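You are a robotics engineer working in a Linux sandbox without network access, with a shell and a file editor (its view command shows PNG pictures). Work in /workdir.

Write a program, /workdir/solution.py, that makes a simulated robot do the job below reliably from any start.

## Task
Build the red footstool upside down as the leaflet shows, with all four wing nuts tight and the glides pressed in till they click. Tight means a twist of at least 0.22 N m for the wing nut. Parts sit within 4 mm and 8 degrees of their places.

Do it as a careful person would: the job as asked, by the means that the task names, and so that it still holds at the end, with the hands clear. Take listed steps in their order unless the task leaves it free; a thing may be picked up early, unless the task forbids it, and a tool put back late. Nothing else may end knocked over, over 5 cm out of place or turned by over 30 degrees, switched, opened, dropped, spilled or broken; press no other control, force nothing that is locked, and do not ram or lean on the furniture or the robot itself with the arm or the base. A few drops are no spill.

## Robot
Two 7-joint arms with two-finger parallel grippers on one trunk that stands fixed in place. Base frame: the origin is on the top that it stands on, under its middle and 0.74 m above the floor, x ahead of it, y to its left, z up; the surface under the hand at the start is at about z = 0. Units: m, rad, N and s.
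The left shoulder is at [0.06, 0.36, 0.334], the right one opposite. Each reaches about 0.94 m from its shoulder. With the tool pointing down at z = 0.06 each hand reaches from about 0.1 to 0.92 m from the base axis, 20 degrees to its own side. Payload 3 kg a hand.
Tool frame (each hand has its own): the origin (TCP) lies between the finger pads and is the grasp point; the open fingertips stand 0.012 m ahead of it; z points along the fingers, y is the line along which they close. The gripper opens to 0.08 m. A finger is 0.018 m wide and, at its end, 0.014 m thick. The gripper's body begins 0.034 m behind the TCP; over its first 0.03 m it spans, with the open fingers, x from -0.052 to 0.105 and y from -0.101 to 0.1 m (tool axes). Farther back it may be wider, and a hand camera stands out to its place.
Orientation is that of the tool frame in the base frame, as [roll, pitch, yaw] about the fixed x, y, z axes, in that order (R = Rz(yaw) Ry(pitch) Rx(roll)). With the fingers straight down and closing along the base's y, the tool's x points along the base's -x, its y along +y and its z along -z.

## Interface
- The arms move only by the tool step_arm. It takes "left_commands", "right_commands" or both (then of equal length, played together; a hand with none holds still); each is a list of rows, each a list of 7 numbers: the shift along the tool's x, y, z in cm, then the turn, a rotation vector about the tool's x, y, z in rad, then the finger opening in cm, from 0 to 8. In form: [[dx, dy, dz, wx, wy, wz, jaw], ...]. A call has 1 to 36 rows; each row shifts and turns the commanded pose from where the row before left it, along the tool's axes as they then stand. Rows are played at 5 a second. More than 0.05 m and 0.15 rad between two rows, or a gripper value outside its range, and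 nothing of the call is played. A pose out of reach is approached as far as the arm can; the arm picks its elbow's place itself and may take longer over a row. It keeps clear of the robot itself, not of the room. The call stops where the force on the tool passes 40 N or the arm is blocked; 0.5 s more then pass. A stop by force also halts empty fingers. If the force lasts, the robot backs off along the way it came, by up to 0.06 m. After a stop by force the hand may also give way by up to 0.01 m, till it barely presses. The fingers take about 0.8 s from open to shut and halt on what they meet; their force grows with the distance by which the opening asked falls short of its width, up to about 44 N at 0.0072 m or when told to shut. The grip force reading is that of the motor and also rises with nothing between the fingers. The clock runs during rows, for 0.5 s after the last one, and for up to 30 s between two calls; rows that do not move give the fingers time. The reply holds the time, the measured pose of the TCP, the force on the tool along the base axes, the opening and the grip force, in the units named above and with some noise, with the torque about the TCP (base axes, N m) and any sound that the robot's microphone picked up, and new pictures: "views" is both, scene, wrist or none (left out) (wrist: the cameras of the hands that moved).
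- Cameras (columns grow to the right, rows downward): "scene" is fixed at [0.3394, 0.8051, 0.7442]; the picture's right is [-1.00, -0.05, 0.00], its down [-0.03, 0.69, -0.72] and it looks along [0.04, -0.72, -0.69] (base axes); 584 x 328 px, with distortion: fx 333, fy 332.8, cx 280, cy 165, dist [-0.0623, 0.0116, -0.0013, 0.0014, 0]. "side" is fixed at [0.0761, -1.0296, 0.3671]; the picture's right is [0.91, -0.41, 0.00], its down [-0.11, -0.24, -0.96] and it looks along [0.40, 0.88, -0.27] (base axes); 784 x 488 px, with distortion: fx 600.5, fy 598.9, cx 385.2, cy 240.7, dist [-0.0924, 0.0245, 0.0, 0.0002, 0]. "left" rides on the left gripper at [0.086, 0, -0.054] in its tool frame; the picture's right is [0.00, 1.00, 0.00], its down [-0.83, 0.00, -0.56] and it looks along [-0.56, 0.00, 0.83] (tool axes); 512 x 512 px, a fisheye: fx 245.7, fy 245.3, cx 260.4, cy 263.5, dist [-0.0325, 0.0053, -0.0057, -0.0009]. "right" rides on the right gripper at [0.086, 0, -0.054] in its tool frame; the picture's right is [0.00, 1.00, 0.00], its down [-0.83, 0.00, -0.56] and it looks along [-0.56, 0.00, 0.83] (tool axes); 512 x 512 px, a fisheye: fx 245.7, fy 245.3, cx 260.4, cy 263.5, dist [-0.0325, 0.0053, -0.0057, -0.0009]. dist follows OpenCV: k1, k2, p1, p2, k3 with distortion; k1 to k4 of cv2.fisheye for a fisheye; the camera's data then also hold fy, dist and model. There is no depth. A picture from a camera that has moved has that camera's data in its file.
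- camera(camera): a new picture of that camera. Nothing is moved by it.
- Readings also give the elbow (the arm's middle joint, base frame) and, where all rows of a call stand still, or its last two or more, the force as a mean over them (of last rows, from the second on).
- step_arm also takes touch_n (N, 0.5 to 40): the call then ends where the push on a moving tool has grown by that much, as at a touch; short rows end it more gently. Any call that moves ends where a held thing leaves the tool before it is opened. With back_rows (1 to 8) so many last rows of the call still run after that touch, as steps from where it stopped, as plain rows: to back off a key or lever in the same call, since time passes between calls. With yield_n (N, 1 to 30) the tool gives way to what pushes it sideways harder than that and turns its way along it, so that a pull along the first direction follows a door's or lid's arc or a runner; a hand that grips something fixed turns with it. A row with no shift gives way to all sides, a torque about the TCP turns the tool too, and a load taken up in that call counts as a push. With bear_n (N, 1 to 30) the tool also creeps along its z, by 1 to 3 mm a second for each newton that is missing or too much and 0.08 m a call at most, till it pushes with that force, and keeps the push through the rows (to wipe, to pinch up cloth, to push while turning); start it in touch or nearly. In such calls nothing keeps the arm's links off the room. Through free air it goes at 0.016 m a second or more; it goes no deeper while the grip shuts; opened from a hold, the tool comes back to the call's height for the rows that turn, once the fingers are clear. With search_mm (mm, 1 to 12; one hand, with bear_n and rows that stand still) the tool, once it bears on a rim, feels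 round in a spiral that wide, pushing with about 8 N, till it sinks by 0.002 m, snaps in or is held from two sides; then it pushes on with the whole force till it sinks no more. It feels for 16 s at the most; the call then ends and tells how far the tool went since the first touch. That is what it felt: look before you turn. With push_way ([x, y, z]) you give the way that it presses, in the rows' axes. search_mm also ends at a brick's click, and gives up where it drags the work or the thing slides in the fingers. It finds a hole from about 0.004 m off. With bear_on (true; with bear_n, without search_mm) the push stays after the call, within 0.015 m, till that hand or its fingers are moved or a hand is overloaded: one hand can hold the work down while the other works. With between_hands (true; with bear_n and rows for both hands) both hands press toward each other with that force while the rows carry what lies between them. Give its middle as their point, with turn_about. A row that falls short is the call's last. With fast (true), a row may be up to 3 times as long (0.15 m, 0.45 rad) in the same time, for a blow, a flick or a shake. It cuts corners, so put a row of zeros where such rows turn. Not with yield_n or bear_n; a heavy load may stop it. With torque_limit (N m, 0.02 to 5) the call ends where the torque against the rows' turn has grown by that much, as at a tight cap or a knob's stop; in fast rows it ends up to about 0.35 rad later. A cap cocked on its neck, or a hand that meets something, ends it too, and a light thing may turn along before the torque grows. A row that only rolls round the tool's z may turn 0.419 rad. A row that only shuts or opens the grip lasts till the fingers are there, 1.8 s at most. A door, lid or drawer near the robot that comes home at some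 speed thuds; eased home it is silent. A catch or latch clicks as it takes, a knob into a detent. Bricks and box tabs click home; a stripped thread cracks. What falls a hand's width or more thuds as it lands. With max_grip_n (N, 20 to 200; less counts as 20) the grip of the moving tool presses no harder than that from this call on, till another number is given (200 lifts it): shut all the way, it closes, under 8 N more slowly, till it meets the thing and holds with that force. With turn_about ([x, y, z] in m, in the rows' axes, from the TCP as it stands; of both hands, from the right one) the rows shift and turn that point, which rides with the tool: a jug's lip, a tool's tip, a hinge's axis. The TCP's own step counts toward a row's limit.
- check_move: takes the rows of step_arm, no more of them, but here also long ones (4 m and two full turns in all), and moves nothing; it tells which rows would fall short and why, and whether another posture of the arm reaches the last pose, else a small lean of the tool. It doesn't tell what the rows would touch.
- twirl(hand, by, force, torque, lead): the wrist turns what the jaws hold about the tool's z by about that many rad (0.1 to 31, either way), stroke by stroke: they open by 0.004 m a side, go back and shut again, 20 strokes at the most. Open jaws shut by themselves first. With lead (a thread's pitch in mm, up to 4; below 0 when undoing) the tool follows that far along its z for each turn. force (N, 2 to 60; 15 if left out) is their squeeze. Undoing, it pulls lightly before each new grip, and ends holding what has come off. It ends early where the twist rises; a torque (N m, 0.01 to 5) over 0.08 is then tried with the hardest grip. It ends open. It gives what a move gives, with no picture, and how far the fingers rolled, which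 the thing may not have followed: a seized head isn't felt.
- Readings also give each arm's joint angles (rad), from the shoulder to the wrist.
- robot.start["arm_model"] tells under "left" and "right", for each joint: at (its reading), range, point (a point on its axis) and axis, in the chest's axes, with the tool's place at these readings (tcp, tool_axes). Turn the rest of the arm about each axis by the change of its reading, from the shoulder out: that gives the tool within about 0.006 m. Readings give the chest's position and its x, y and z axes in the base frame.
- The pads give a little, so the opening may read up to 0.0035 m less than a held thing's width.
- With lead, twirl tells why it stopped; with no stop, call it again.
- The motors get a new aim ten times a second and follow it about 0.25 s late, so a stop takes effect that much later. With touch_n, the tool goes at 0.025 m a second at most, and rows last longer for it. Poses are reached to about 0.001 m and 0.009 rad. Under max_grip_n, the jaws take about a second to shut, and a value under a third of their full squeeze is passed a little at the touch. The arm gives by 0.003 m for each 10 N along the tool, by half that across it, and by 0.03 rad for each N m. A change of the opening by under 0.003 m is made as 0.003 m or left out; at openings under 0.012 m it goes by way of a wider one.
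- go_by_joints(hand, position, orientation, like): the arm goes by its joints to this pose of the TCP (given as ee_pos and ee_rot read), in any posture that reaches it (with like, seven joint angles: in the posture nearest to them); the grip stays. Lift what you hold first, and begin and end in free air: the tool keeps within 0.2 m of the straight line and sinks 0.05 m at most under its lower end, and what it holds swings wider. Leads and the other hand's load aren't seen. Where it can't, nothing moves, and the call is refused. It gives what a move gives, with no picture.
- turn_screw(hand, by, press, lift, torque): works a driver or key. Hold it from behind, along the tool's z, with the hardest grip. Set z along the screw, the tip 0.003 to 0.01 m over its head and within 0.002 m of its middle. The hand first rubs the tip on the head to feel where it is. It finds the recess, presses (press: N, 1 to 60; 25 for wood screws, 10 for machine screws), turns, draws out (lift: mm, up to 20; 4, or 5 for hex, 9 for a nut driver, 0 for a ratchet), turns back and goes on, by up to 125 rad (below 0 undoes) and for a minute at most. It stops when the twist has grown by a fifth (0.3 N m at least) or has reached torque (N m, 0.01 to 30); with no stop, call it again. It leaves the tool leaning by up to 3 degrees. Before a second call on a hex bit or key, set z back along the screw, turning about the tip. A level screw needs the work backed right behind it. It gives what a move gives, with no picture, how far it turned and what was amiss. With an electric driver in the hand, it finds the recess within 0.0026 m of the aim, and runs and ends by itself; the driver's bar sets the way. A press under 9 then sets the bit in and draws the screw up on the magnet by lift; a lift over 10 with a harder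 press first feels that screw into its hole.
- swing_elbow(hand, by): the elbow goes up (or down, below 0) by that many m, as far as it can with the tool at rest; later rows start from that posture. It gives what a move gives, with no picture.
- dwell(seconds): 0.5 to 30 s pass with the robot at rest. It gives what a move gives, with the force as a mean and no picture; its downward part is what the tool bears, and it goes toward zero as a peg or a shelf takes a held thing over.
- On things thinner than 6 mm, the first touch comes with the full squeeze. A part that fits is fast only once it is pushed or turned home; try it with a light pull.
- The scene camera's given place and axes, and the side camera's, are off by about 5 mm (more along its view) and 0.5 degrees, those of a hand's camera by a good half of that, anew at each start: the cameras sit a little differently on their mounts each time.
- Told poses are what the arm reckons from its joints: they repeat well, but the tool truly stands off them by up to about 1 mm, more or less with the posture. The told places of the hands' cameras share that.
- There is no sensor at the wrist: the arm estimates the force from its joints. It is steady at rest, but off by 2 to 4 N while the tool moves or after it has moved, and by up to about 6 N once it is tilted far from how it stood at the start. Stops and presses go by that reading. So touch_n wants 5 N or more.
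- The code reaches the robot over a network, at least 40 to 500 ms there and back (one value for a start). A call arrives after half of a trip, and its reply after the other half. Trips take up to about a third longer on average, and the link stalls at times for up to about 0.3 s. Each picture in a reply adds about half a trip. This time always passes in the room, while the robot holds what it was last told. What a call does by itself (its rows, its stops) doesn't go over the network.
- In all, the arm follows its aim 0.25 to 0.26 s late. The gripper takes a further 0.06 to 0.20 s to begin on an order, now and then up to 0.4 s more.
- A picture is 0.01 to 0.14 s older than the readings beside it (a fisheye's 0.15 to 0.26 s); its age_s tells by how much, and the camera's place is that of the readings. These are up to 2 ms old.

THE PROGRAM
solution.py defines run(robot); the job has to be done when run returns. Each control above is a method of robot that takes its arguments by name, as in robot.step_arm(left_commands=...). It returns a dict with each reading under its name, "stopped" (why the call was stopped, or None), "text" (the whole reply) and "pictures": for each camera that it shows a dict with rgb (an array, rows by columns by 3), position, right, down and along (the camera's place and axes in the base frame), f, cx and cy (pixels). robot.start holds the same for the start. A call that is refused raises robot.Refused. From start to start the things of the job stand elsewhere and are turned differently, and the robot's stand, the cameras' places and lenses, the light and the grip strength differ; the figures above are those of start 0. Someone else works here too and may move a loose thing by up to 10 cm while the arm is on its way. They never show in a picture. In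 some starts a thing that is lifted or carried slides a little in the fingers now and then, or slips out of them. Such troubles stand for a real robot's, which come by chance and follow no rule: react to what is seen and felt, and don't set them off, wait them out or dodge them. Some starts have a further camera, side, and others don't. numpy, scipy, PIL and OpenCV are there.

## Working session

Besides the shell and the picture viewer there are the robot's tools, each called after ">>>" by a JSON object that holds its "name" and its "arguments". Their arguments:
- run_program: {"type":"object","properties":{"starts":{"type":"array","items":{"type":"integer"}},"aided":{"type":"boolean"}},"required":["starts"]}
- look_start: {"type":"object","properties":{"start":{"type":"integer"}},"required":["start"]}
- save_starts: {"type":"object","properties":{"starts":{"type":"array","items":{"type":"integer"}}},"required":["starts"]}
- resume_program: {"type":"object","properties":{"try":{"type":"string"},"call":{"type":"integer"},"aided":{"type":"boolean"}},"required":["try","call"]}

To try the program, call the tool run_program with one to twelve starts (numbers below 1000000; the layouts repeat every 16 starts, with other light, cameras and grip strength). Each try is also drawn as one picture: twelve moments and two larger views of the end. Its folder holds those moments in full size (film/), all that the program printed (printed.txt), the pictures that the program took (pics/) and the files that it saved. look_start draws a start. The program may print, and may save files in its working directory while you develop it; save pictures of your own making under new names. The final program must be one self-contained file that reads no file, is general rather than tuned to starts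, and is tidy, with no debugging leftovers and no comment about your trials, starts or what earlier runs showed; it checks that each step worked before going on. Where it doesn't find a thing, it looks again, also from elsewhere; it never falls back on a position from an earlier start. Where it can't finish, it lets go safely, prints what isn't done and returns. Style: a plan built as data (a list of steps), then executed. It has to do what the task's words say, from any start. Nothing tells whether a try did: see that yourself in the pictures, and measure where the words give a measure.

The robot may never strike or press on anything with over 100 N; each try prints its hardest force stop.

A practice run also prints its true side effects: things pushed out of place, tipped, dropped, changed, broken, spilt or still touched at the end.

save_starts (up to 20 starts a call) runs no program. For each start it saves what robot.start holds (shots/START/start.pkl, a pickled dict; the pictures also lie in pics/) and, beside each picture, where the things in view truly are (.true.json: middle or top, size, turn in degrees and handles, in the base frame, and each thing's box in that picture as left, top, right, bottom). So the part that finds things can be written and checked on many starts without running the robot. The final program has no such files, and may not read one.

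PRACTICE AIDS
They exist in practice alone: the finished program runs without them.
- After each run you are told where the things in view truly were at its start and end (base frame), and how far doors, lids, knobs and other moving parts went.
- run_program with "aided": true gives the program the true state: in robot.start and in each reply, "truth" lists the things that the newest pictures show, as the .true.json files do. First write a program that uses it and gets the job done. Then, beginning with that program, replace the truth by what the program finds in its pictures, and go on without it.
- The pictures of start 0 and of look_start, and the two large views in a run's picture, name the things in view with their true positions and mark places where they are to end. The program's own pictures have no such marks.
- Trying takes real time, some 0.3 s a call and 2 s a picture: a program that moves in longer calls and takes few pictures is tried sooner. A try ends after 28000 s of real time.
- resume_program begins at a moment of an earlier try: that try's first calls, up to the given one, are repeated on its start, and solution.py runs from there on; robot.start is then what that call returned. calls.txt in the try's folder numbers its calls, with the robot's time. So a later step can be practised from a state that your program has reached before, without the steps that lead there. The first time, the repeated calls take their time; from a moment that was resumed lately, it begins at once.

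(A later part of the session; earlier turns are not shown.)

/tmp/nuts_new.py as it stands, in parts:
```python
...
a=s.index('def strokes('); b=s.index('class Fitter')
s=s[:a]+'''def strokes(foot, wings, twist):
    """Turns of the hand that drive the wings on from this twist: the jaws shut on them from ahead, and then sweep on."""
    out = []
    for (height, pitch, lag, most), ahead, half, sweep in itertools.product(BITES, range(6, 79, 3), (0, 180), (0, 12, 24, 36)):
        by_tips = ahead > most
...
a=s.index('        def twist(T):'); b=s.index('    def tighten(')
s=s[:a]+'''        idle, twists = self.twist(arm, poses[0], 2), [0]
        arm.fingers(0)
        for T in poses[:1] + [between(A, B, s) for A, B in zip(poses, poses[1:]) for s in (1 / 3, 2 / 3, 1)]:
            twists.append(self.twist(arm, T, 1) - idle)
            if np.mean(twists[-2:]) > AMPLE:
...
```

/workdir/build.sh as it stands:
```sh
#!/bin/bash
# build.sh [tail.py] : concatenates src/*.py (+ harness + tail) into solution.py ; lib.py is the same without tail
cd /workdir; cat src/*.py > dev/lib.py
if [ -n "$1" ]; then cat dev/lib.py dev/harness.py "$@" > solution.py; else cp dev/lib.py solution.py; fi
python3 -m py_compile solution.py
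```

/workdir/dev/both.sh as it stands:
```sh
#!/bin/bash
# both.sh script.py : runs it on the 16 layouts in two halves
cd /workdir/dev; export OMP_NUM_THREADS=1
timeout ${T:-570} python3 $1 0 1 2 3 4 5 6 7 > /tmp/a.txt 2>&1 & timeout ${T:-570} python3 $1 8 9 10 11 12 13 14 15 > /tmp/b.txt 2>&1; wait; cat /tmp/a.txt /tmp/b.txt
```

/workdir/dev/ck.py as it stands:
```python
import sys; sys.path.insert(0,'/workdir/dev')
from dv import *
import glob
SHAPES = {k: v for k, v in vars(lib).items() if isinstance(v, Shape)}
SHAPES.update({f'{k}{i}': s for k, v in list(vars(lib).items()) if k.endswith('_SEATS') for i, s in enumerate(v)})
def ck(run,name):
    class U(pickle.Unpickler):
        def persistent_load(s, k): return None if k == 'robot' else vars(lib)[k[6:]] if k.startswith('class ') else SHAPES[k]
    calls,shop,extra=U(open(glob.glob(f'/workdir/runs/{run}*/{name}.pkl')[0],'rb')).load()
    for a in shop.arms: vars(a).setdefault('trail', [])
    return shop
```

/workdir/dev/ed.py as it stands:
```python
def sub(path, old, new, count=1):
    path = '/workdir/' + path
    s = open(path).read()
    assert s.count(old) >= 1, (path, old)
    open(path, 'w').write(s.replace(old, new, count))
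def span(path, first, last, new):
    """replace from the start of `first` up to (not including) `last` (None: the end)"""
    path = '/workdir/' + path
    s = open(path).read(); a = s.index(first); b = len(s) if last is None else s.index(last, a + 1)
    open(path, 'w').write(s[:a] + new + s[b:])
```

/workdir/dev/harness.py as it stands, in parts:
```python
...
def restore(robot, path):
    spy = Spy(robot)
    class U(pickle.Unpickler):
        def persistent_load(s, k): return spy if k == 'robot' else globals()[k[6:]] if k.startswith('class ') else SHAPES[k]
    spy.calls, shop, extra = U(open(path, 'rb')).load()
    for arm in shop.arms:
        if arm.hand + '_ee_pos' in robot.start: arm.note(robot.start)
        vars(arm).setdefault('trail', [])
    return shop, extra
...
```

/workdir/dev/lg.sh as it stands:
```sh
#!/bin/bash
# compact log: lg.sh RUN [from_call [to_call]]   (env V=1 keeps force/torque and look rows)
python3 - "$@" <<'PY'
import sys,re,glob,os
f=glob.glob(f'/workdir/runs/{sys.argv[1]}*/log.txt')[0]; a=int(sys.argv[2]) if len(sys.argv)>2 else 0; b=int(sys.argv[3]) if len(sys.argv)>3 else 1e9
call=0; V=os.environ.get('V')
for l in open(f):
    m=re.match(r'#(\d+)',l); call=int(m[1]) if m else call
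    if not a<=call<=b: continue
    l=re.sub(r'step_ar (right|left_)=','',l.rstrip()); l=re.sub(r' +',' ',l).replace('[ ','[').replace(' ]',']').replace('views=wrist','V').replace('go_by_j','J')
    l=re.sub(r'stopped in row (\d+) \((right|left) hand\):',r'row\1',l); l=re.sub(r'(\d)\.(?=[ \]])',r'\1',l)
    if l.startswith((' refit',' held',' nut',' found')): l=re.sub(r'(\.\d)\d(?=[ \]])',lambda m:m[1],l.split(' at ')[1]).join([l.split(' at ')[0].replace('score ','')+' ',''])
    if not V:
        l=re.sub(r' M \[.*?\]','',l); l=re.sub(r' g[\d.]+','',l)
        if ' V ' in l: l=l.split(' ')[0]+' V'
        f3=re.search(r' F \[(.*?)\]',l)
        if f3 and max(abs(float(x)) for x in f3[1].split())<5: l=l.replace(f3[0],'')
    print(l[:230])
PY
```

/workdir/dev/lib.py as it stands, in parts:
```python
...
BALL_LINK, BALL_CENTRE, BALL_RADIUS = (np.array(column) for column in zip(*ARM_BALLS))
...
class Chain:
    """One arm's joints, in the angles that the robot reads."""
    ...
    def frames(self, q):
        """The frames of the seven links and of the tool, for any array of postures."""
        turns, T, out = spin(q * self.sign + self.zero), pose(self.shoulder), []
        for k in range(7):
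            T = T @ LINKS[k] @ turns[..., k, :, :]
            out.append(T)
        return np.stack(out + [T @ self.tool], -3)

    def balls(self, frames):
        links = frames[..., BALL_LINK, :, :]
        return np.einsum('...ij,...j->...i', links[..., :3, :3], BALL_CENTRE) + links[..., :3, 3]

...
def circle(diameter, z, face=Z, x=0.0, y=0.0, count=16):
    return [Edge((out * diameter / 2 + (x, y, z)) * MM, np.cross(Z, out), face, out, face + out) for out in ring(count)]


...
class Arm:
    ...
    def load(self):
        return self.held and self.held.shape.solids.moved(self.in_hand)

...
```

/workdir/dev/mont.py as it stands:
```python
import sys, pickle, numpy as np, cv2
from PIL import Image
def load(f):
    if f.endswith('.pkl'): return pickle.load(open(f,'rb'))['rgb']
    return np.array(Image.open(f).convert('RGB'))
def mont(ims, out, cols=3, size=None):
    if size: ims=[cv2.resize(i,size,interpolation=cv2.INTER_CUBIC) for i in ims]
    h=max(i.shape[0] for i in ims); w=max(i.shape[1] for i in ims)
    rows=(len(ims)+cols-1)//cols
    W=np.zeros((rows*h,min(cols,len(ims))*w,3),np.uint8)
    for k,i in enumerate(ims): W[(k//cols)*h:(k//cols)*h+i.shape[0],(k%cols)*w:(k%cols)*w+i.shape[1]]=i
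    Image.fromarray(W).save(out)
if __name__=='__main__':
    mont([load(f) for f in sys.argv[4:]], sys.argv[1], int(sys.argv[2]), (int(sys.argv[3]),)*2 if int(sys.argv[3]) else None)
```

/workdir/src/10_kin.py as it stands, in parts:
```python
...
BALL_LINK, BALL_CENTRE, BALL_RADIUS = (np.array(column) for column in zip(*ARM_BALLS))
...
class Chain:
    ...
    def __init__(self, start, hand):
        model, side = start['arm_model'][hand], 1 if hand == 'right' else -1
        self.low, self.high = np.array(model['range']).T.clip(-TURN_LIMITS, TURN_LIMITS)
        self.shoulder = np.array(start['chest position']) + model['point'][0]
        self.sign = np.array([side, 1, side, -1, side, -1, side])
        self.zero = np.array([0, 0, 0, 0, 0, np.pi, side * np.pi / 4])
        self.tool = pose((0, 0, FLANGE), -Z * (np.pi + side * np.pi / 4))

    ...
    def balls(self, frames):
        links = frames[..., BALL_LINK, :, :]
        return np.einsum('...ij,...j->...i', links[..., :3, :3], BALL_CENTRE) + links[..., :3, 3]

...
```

View /workdir/pics/tmp.png

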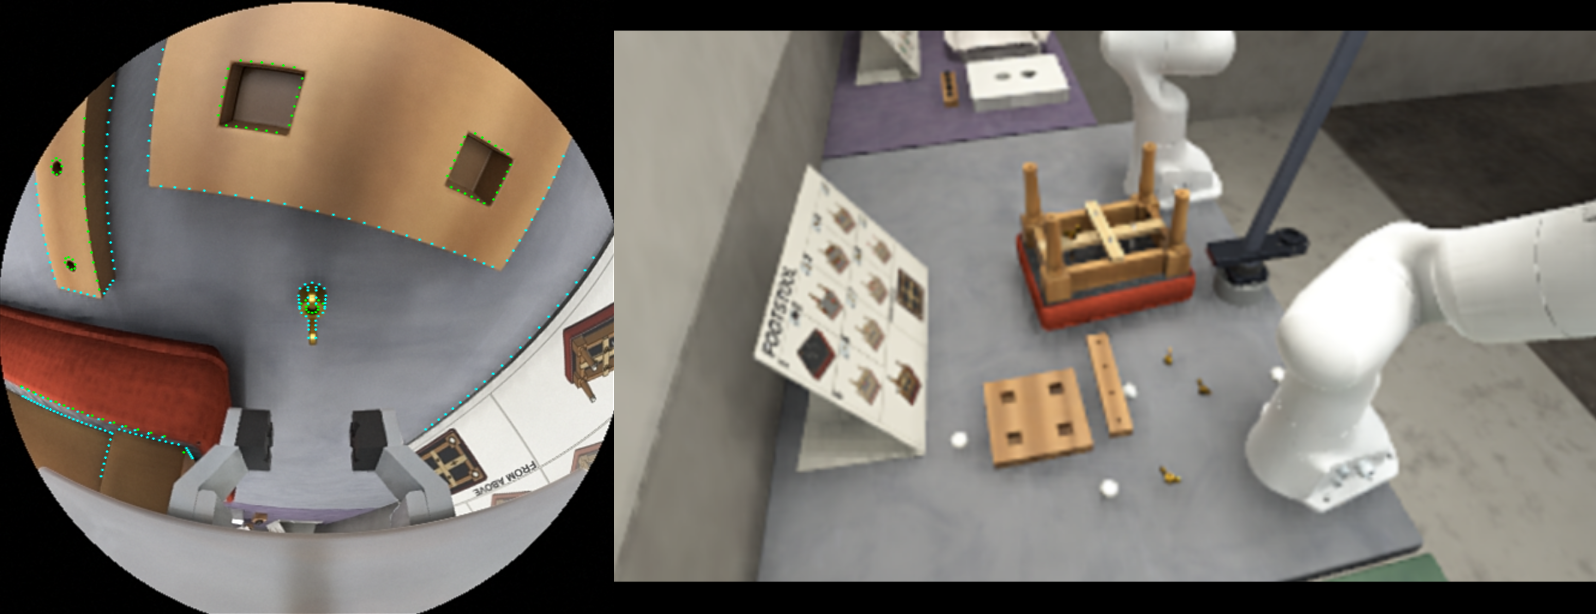

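```bash
cd /workdir/dev && cat > t_balls.py <<'EOF'
from dv import *
ims=[]
for n,cam in ((0,'scene'),(0,'side'),(2,'scene'),(5,'scene')):
    st=pickle.load(open(f'/workdir/shots/{n}/start.pkl','rb')); p=st['pictures'][cam]
    im=cv2.resize(p['rgb'],None,fx=800/p['rgb'].shape[1],fy=800/p['rgb'].shape[1],interpolation=cv2.INTER_CUBIC); z=800/p['rgb'].shape[1]
    R=np.array([p['right'],p['down'],p['along']])
    for h,col in (('left',(0,255,0)),('right',(255,0,255))):
        ch=Chain(st,h); B=ch.balls(ch.frames(np.array(st[h+'_joint angles'])))
        c=(B-p['position'])@R.T
        px,_=cv2.projectPoints(c,np.zeros(3),np.zeros(3),np.array([[p['f'],0,p['cx']],[0,p['fy'],p['cy']],[0,0,1]]),np.array(p['dist'],float))
        for (u,v),cc,r,l in zip(px[:,0]*z,c,BALL_RADIUS,BALL_LINK):
            if cc[2]>0.1 and abs(u)<3000 and abs(v)<3000: cv2.circle(im,(int(u),int(v)),int(r/cc[2]*p['f']*z),col,1)
    ims.append(cv2.copyMakeBorder(im,0,max(0,500-len(im)),0,0,0)[:500])
mont(ims,'/workdir/pics/tmp.png',2)
EOF
python3 t_balls.py
```

```text
(no output)
```

View /workdir/pics/tmp.png

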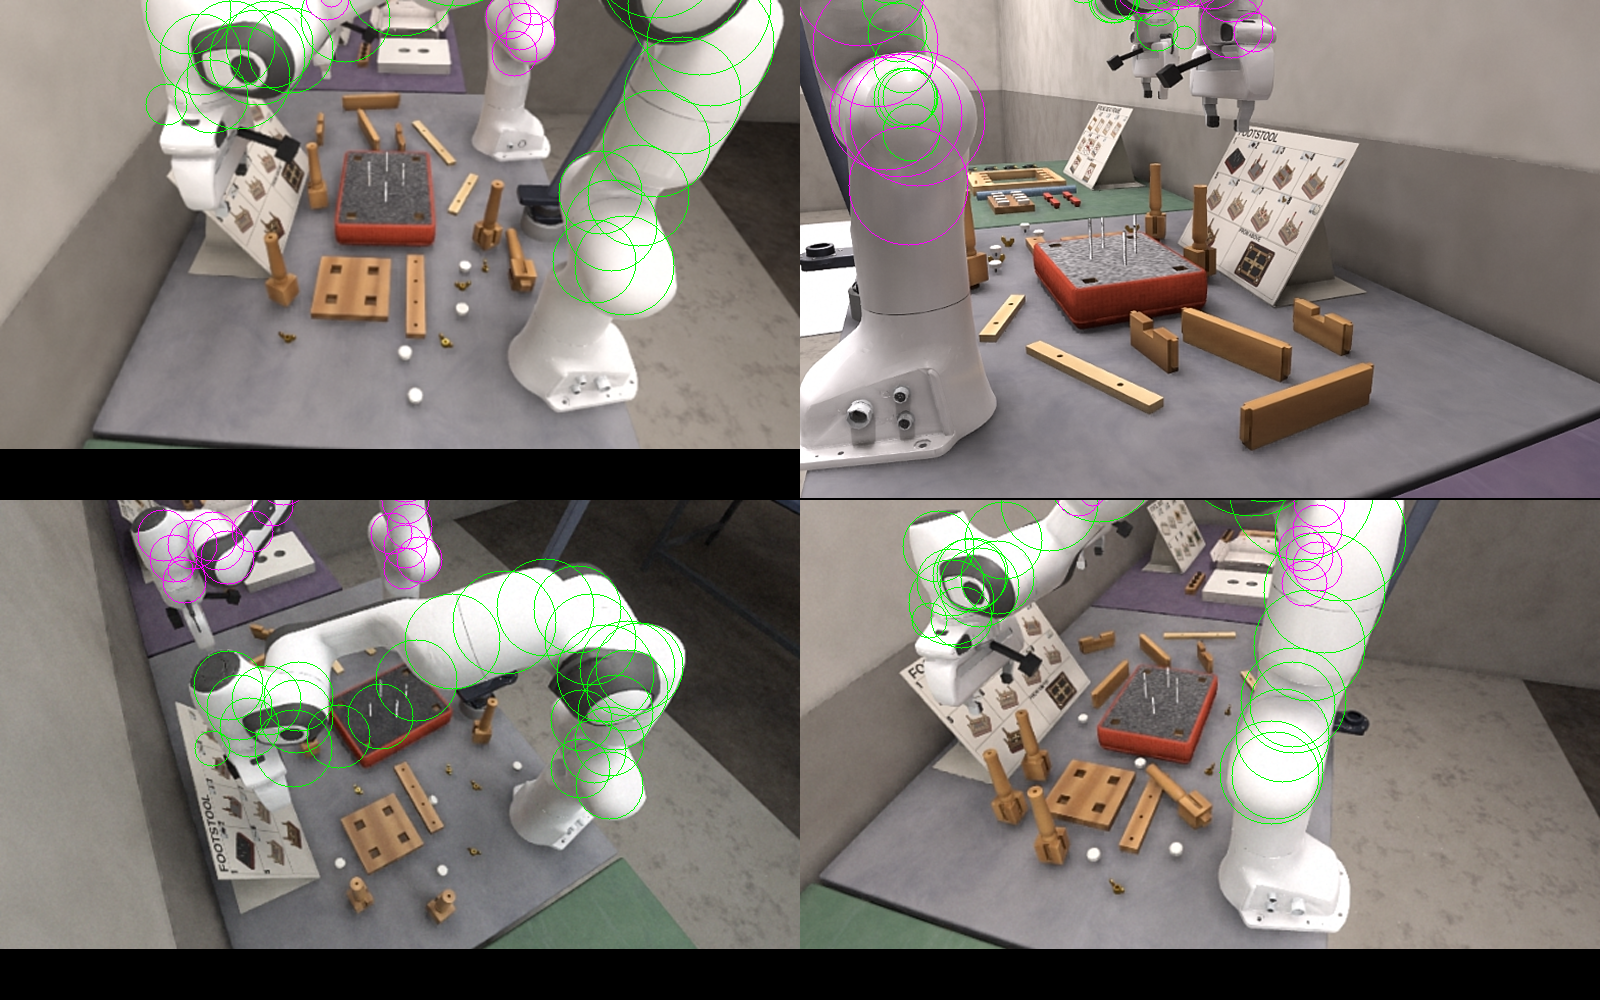

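```bash
cd /workdir/dev && python3 - <<'EOF'
from ed import *
sub('src/10_kin.py', "        self.zero = np", "        self.centres = BALL_CENTRE * np.where(BALL_LINK[:, None] % 2, (1, 1, side), (1, side, 1))  # the left arm mirrors the right\n        self.zero = np")
sub('src/10_kin.py', "links[..., :3, :3], BALL_CENTRE)", "links[..., :3, :3], self.centres)")
sub('dev/ck.py', "vars(a).setdefault('trail', [])", "vars(a).setdefault('trail', []); a.chain=Chain(pickle.load(open('/workdir/shots/0/start.pkl','rb')),a.hand)")
sub('dev/harness.py', "vars(arm).setdefault('trail', [])", "vars(arm).setdefault('trail', []); arm.chain.centres = BALL_CENTRE * np.where(BALL_LINK[:, None] % 2, (1, 1, arm.chain.sign[0]), (1, arm.chain.sign[0], 1))")
EOF
cd .. && ./build.sh && cd dev && sed -i "s/((0,'scene'),(0,'side'),(2,'scene'),(5,'scene'))/((0,'scene'),(2,'scene'))/" t_balls.py && python3 t_balls.py && cp ../pics/tmp.png ../pics/tmp2.png && python3 vv.py 034_start36 0.8 1 182 185 188 191
```

```text
(no output)
```

View /workdir/pics/tmp2.png

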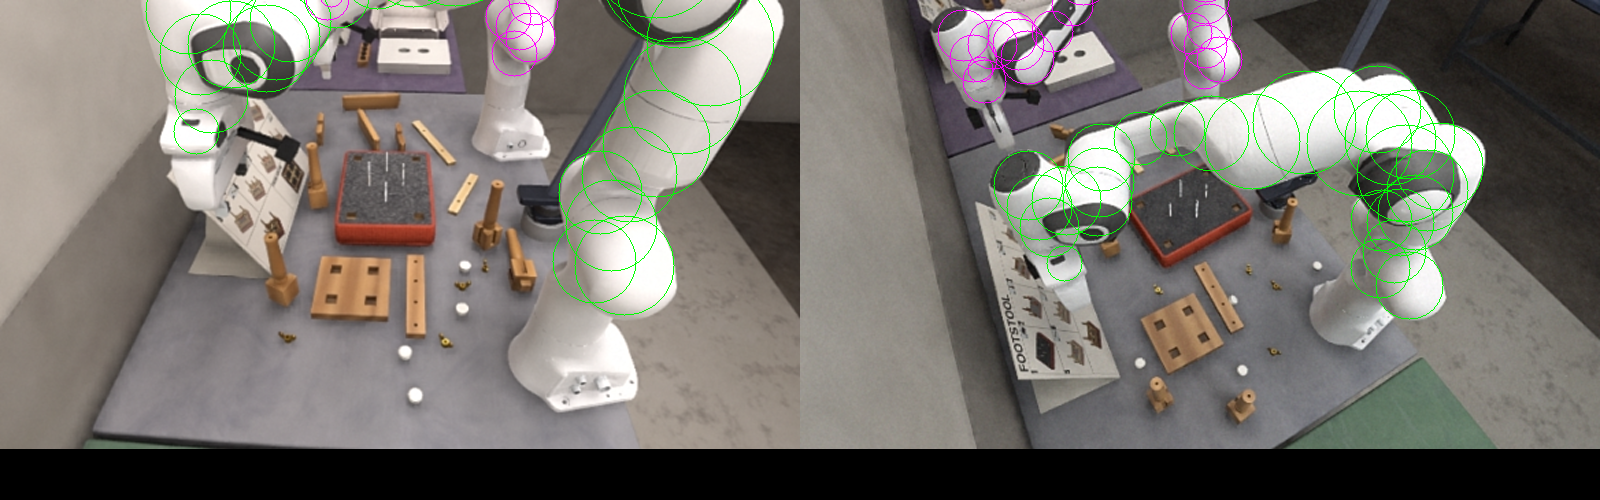

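View /workdir/pics/tmp.png

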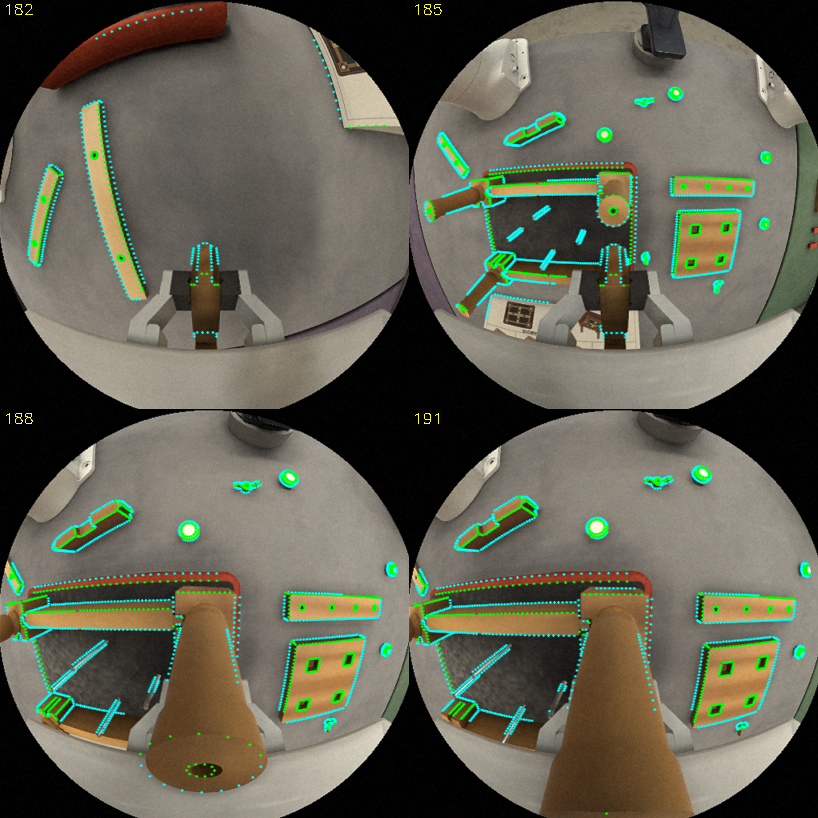

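```bash
cd /workdir && T=575 dev/both.sh t_plan.py > /tmp/plan.txt; grep -E "^layout|!!|SPOT|Error" /tmp/plan.txt | sed -E 's/[lr][0-9.]+ (x-?[0-9]+ z-?[0-9]+ p-?[0-9]+( d[0-9]+)?|y-?[0-9]+ p-?[0-9]+ n[0-9]+)( \||$)/./g' | cut -c1-260
```

```text
layout 0
  leg 10s: . . . r7.5 x0 z100 p-80 SPOT tilt0 z0 | .
  short cleat 11s: l5.1 x32 z14 p10 SPOT tilt0 z0 | .
layout 1
  leg 15s: . . . r7.2 x0 z152 p-60 SPOT tilt0 z0 | .
  short cleat 12s: !!no short cleat can be brought to its place [[0.19, -0.31, -0.0]]
  glide 4s: . . . !!no glide is to be seen []
layout 2
  short cleat 14s: r8.3 x65 z16 p40 SPOT tilt0 z0 | .
  glide 6s: . . . . !!the right arm finds no free path [[0.02, 0.22, -0.0]]
layout 3
  leg 11s: . . . !!no leg can be brought to its place [[0.5, 0.1, 0.03]]
  short cleat 13s: !!no short cleat can be brought to its place [[0.05, -0.21, 0.0]]
  glide 6s: . . . !!no glide can be brought to its place [[0.52, -0.12, 0.02]]
layout 4
  notched rail 13s: . l7.7 x-40 z41 p-10 SPOT tilt0 z0 | .
  short cleat 8s: r8.2 x65 z13 p-0 SPOT tilt0 z0 | .
layout 5
  long rail 20s: . r8.9 x43 z47 p50 SPOT tilt0 z0 | .
  short cleat 11s: l4.9 x-65 z13 p-0 SPOT tilt0 z0 | .
layout 6
  short cleat 9s: r9.0 x65 z16 p50 SPOT tilt0 z0 | .
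  wing nut 32s: . . !!no wing nut can be brought to its place [[0.16, 0.3, -0.0], [0.14, 0.02, -0.0]] | !!no wing nut can be brought to its place [[0.14, 0.02, -0.0]]
  glide 6s: . . . !!no glide can be brought to its place [[0.24, 0.34, 0.02]]
layout 7
layout 8
  wing nut 46s: . . l8.0 x0 z16 p35 SPOT tilt0 z0 | . !!no wing nut can be brought to its place [[0.19, 0.35, -0.0]]
layout 9
layout 10
  notched rail 16s: . r10.0 x-40 z30 p50 SPOT tilt0 z0 | .
  short cleat 7s: !!no short cleat can be brought to its place [[0.19, -0.29, 0.0]]
layout 11
  glide 12s: . . . l8.7 x0 z26 p60 SPOT tilt0 z0 | .
layout 12
  leg 10s: . . . !!no leg can be brought to its place [[0.44, 0.25, 0.03]]
  short cleat 16s: l6.4 x-65 z14 p-10 SPOT tilt0 z0 | !!the left arm finds no free path [[0.01, -0.22, 0.0]]
  wing nut 19s: . . . !!no wing nut can be brought to its place [[0.18, 0.39, -0.0]]
  glide 13s: . . . !!no glide can be brought to its place [[0.18, 0.27, 0.0]]
layout 13
  wing nut 15s: . . . !!the right arm finds no free path [[0.52, -0.06, -0.0], [0.02, 0.14, 0.0]] | . !!the right arm finds no free path [[0.02, 0.14, 0.0]]
layout 14
layout 15
  short cleat 12s: r7.4 x65 z16 p40 SPOT tilt0 z0 | .
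  wing nut 35s: . . !!no wing nut can be brought to its place [[0.07, -0.06, 0.0], [0.14, -0.25, 0.0]] | !!no wing nut can be brought to its place [[0.14, -0.25, 0.0]]
  glide 18s: . . . !!no glide can be brought to its place [[0.13, 0.01, 0.0]]
```

```bash
cd /workdir/dev && cat maps.py | head -40; python3 maps.py 1 3 6 8 10 12 13 15 2
```

```text
import sys; sys.path.insert(0,'/workdir/dev')
from t_plan import *
def chart(shop,title='',S=340,extra=()):
    im=np.full((int(0.85*S),int(1.4*S),3),235,np.uint8)
    px=lambda p: np.int32(np.stack([(0.7-p[...,1])*S,(0.72-p[...,0])*S],-1))
    for y in (0.36,-0.36): cv2.circle(im,tuple(px(np.array([0.06,y])).tolist()),int(0.07*S),(90,90,90),-1)
    col={'red':(200,40,40),'wood':(190,140,70),'brass':(0,130,0),'white':(40,40,220),None:(90,90,90)}
    for b in shop.things:
        c=apply(b.T,b.shape.cloud); c=c[c[:,2]<0.25]
        for p in px(c): cv2.circle(im,tuple(p.tolist()),1,(150,150,150) if b.shape in (PLATE,BAR,LEAFLET) else (120,60,0) if b.shape is LEG else (220,160,0) if b.shape in (LONG_CLEAT,SHORT_CLEAT) else col[b.shape.colour],-1)
    for c,k in extra:
        for p in px(c): cv2.circle(im,tuple(p.tolist()),1,k,-1)
    cv2.putText(im,title,(3,16),0,0.6,(0,0,0)); return im
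if __name__=='__main__':
    mont([chart(shop_of(int(n)),n) for n in sys.argv[1:]],'/workdir/pics/tmp.png',4)
```

View /workdir/pics/tmp.png

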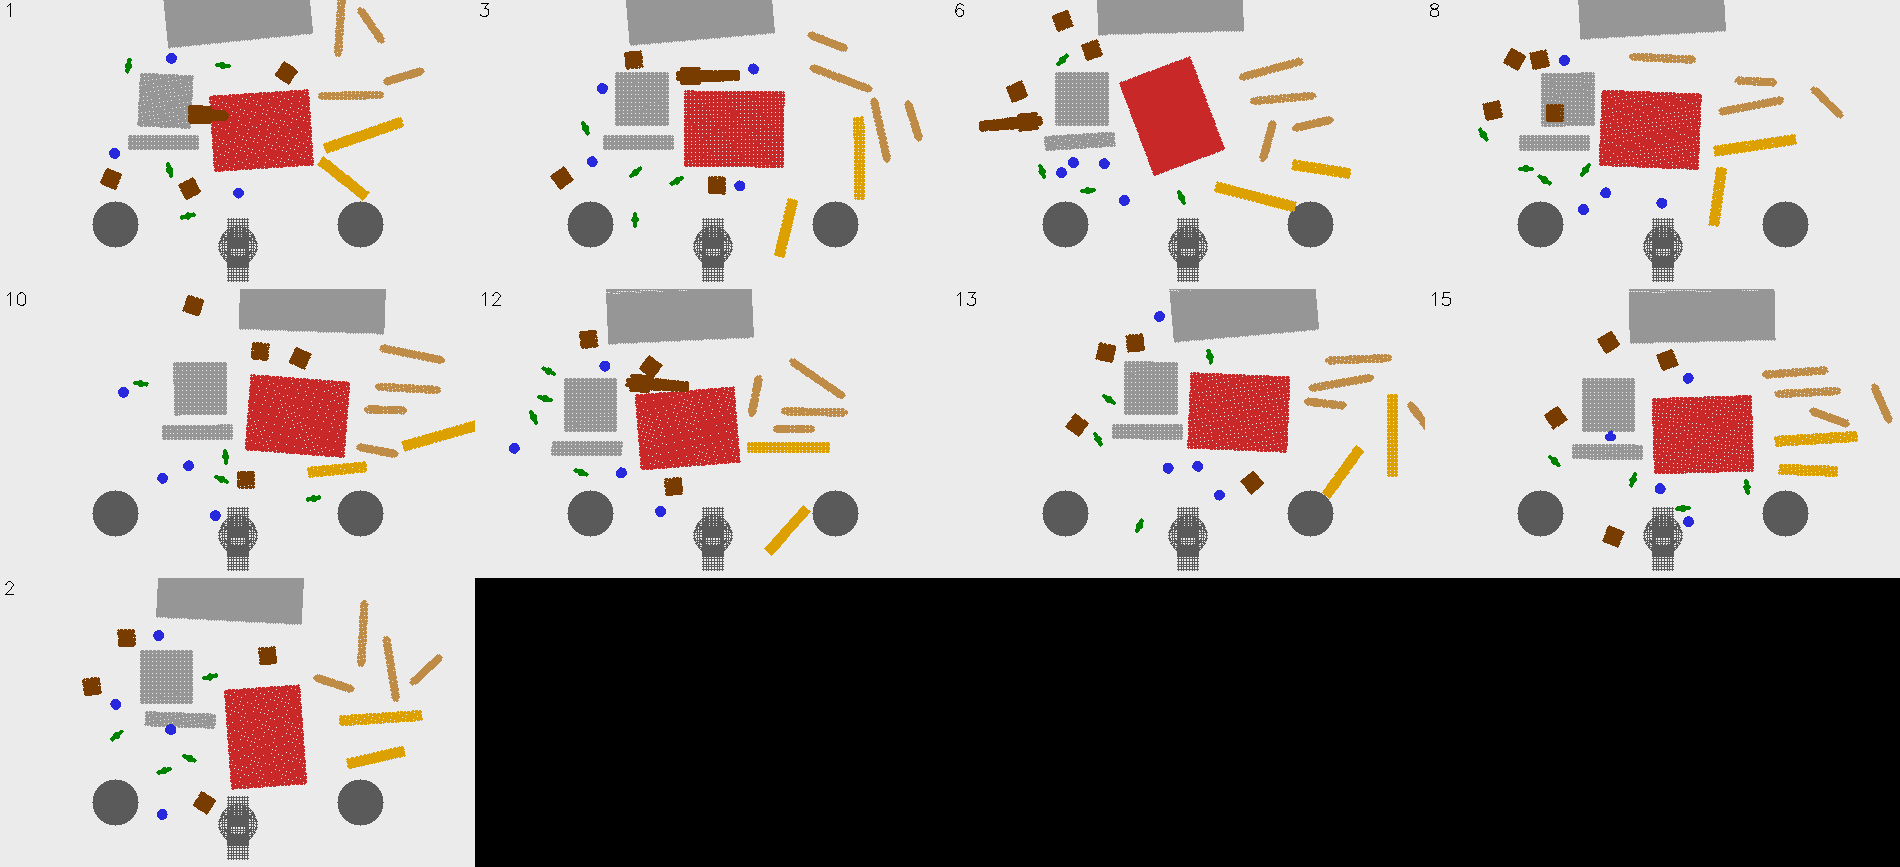

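```bash
cd /workdir; V=1 dev/lg.sh 034_start32 478 534 | grep -vE "^#[0-9]+ t[0-9.]+ r 3 p|twist" | cut -c1-135 | tail -52; cd dev; python3 - <<'EOF'
import pickle,numpy as np
for n in (0,3,5,6,12,1):
    for k,T,s in pickle.load(open(f'/workdir/data/found{n}.pkl','rb')):
        if k=='leg' and T[2,2]<0.9: print(n,T[2].round(3))
EOF
```

```text
 nut wing nut 0.50 [372.7 -114.1 116.2] yaw -46.6 tilt 0.0 moved [-0.0 0.3 0.2] [-0.0 -0.0 -41.1]
#479 t1060.2 r 1 p [359.1 -134.7 263.3] F [-0.7 -1.3 1.2] M [0.15 -0.2 -0.02] w42.2 g0.1
#480 t1062.5 r J p [372.6 -114.7 265.2] F [-1.2 -0.5 0.4] M [-0.11 -0.16 0.13] w42.2 g0.2
-- prepare r0.7 y-87 p-0 n1 h24 (0.8s)
#481 t1063.7 r 2 V p [372.5 -114.6 265.3] F [-1.3 -0.5 0.3] M [-0.12 -0.16 0.13] w42.2 g0.0
 top True at [371.48 -55.94 -0.33] moved [-0.01 0.58 -0.3] -0.0
#482 t1065.0 r 1 p [372.5 -114.7 265.3] F [-1.2 -0.5 0.3] M [-0.11 -0.15 0.12] w42.2 g0.1
#483 t1069.1 r 17 touch=10 p [372.9 -113.9 179.9] F [-1.7 -1.8 2] M [0.33 -0.24 -0.13] w42.2 g0.1
#484 t1070.2 r 2 V p [372.9 -113.9 180] F [-1.7 -1.8 1.8] M [0.33 -0.25 -0.14] w42.2 g0.0
 top True at [371.48 -55.94 0] moved [0.01 0.04 0.33] 0.0
 nut wing nut 0.54 [372.8 -114.1 117.0] yaw -48.2 tilt 0.1 moved [0.5 -0.3 0.7] [0.0 0.0 -1.5]
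#485 t1073.2 r 8 touch=10 p [373 -114.1 139.6] F [-2.5 -2 1.5] M [0.24 -0.17 -0.07] w42.2 g0.1
#488 t1079.0 r 1 max_g=27 p [372.4 -114 140] F [-0.2 -2.6 0.5] M [0.31 0.01 0.03] w3.0 g26.9
#493 t1085.7 r 1 p [372.4 -114.1 139.9] F [-0.6 -2.3 0.5] M [0.28 -0.02 -0.04] w42.0 g0.0
#497 t1091.6 r 6 p [372.2 -113.7 194.6] F [-0.6 -2.1 -0.2] M [0.26 -0.1 0.07] w42.0 g0.0
#498 t1092.7 r 2 V p [372.1 -113.7 194.9] F [-0.8 -1.7 -0.2] M [0.24 -0.1 0.08] w42.0 g0.0
#499 t1094.6 r 5 p [373 -114.4 265.2] F [-1.2 -1.5 0.2] M [0.39 -0.21 -0.11] w42.0 g0.1
#500 t1095.7 r 2 V p [372.9 -114.2 264.7] F [0.1 -1.5 -0.3] M [0.38 -0.07 -0.08] w42.0 g0.0
 top True at [371.63 -55.95 -0.45] moved [0.14 -0.01 -0.45] -0.0
 nut wing nut 0.45 [372.7 -113.9 116.5] yaw -90.8 tilt 0.0 moved [-0.2 -0.0 0.0] [-0.0 -0.0 -42.5]
-- stroke from 0.05 to 0.03, wings advanced 44
#501 t1101.3 r J p [373 -114.3 264.3] F [-1 -2.1 2.9] M [0.17 -0.23 0.13] w42.0 g0.0
-- prepare r3.5 y-82 p0 n1 h24 (3.3s)
#502 t1102.5 r 2 V p [373.1 -114.2 264.6] F [-1 -2 2.9] M [0.15 -0.23 0.13] w42.0 g0.1
 top True at [371.3 -56.12 0.01] moved [-0.3 -0.16 0.46] -0.1
#503 t1103.8 r 1 p [372.2 -114.3 265.8] F [-0.8 -1.3 1.1] M [0.1 -0.1 0.11] w42.0 g0.0
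#504 t1108.2 r 18 touch=10 p [372.4 -113.9 180.7] F [-1.2 -1.8 1.3] M [0.28 -0.08 0.03] w42.0 g0.1
#505 t1109.3 r 2 V p [372.5 -114 180.7] F [-1.2 -1.9 1.4] M [0.27 -0.07 0.02] w42.0 g0.0
 top True at [371.3 -56.12 0] moved [-0.02 -0.01 -0.01] 0.0
 nut wing nut 0.46 [372.7 -114.1 116.6] yaw -91.3 tilt 0.0 moved [-0.0 0.4 -0.4] [0.0 0 -0.3]
#506 t1112.5 r 9 touch=10 p [372.4 -114.1 141.3] F [-0.5 -2.6 2] M [0.29 -0.17 0.05] w42.0 g0.1
#509 t1118.2 r 1 max_g=27 p [372.3 -114.1 141.3] F [-1.5 -1.7 2.4] M [0.28 -0.21 0.1] w3.0 g26.3
#514 t1124.8 r 1 p [372.3 -114.1 141.2] F [-1.3 -1.7 2.2] M [0.26 -0.22 0.1] w42.0 g0.1
#518 t1130.6 r 6 p [371.9 -114.2 196.4] F [-0.5 -1.3 -0.6] M [0.31 0.08 -0.07] w42.0 g0.0
#519 t1131.8 r 2 V p [372 -114.1 196.3] F [-0.5 -1.2 -0.5] M [0.3 0.08 -0.06] w42.0 g0.0
#520 t1133.6 r 5 p [371.7 -114.2 265.4] F [-0.6 -1.5 0.8] M [0.11 -0.22 -0.26] w42.0 g0.0
#521 t1134.5 r 1 p [372.9 -114.1 264.2] F [-0.8 -1.3 0.8] M [0.09 -0.14 -0.1] w42.0 g0.0
#522 t1135.6 r 2 V p [372.8 -114 264.2] F [-0.8 -1.3 0.8] M [0.09 -0.15 -0.1] w42.0 g0.1
 top True at [371 -55.85 0.19] moved [-0.28 0.28 0.19] -0.0
 nut wing nut 0.46 [372.6 -113.9 116.9] yaw 83.2 tilt 0.0 moved [0.0 0.1 0.1] [-0.0 -0.0 174.5]
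-- stroke from 0.05 to 0.02, wings advanced 6
#523 t1146.6 r J p [372.2 -113.2 265.2] F [-0.6 -1.1 1.3] M [0.14 -0.25 0.02] w42.0 g0.1
-- prepare r0.6 y-28 p0 n2 h24 (2.3s)
#524 t1147.7 r 2 V p [372.2 -113.2 265.2] F [-0.5 -1.1 1.4] M [0.15 -0.25 0.04] w42.0 g0.1
 top True at [371.42 -55.85 0.02] moved [0.39 0 -0.17] 0.1
#525 t1149.0 r 1 p [372.3 -113.2 265.2] F [-0.5 -1.1 1.3] M [0.14 -0.26 0.03] w42.0 g0.0
#526 t1153.2 r 17 touch=10 p [372.4 -114.2 180.1] F [-1.1 -2.2 1.1] M [0.2 -0.13 0.09] w42.0 g0.0
#527 t1154.3 r 2 V p [372.5 -114 180.4] F [-1 -2.2 1.1] M [0.22 -0.13 0.09] w42.0 g0.0
 top True at [371.27 -56.05 -0.03] moved [-0.12 -0.2 -0.05] 0.0
 nut wing nut 0.54 [372.6 -114.4 116.5] yaw -96.4 tilt 0.0 moved [-0.4 0.4 -0.1] [-0 0 -179.7]
#528 t1157.4 r 9 touch=10 p [372.4 -113.4 140.2] F [-2 -1.4 0.9] M [0.43 -0.24 0.02] w42.0 g0.1
#531 t1162.7 r 1 max_g=27 p [372.5 -109.6 141.3] F [0.6 -2.1 1.4] M [0.18 -0.12 0.2] w8.2 g26.3 row1 the held thing left the tool
0 [-0.006  0.997 -0.08   0.027]
3 [-0.996  0.013 -0.084  0.027]
5 [ 0.997 -0.002  0.074  0.021]
6 [-0.     0.997 -0.078  0.027]
12 [-0.006  0.997 -0.076  0.027]
1 [0.021 0.5   0.865 0.005]
```

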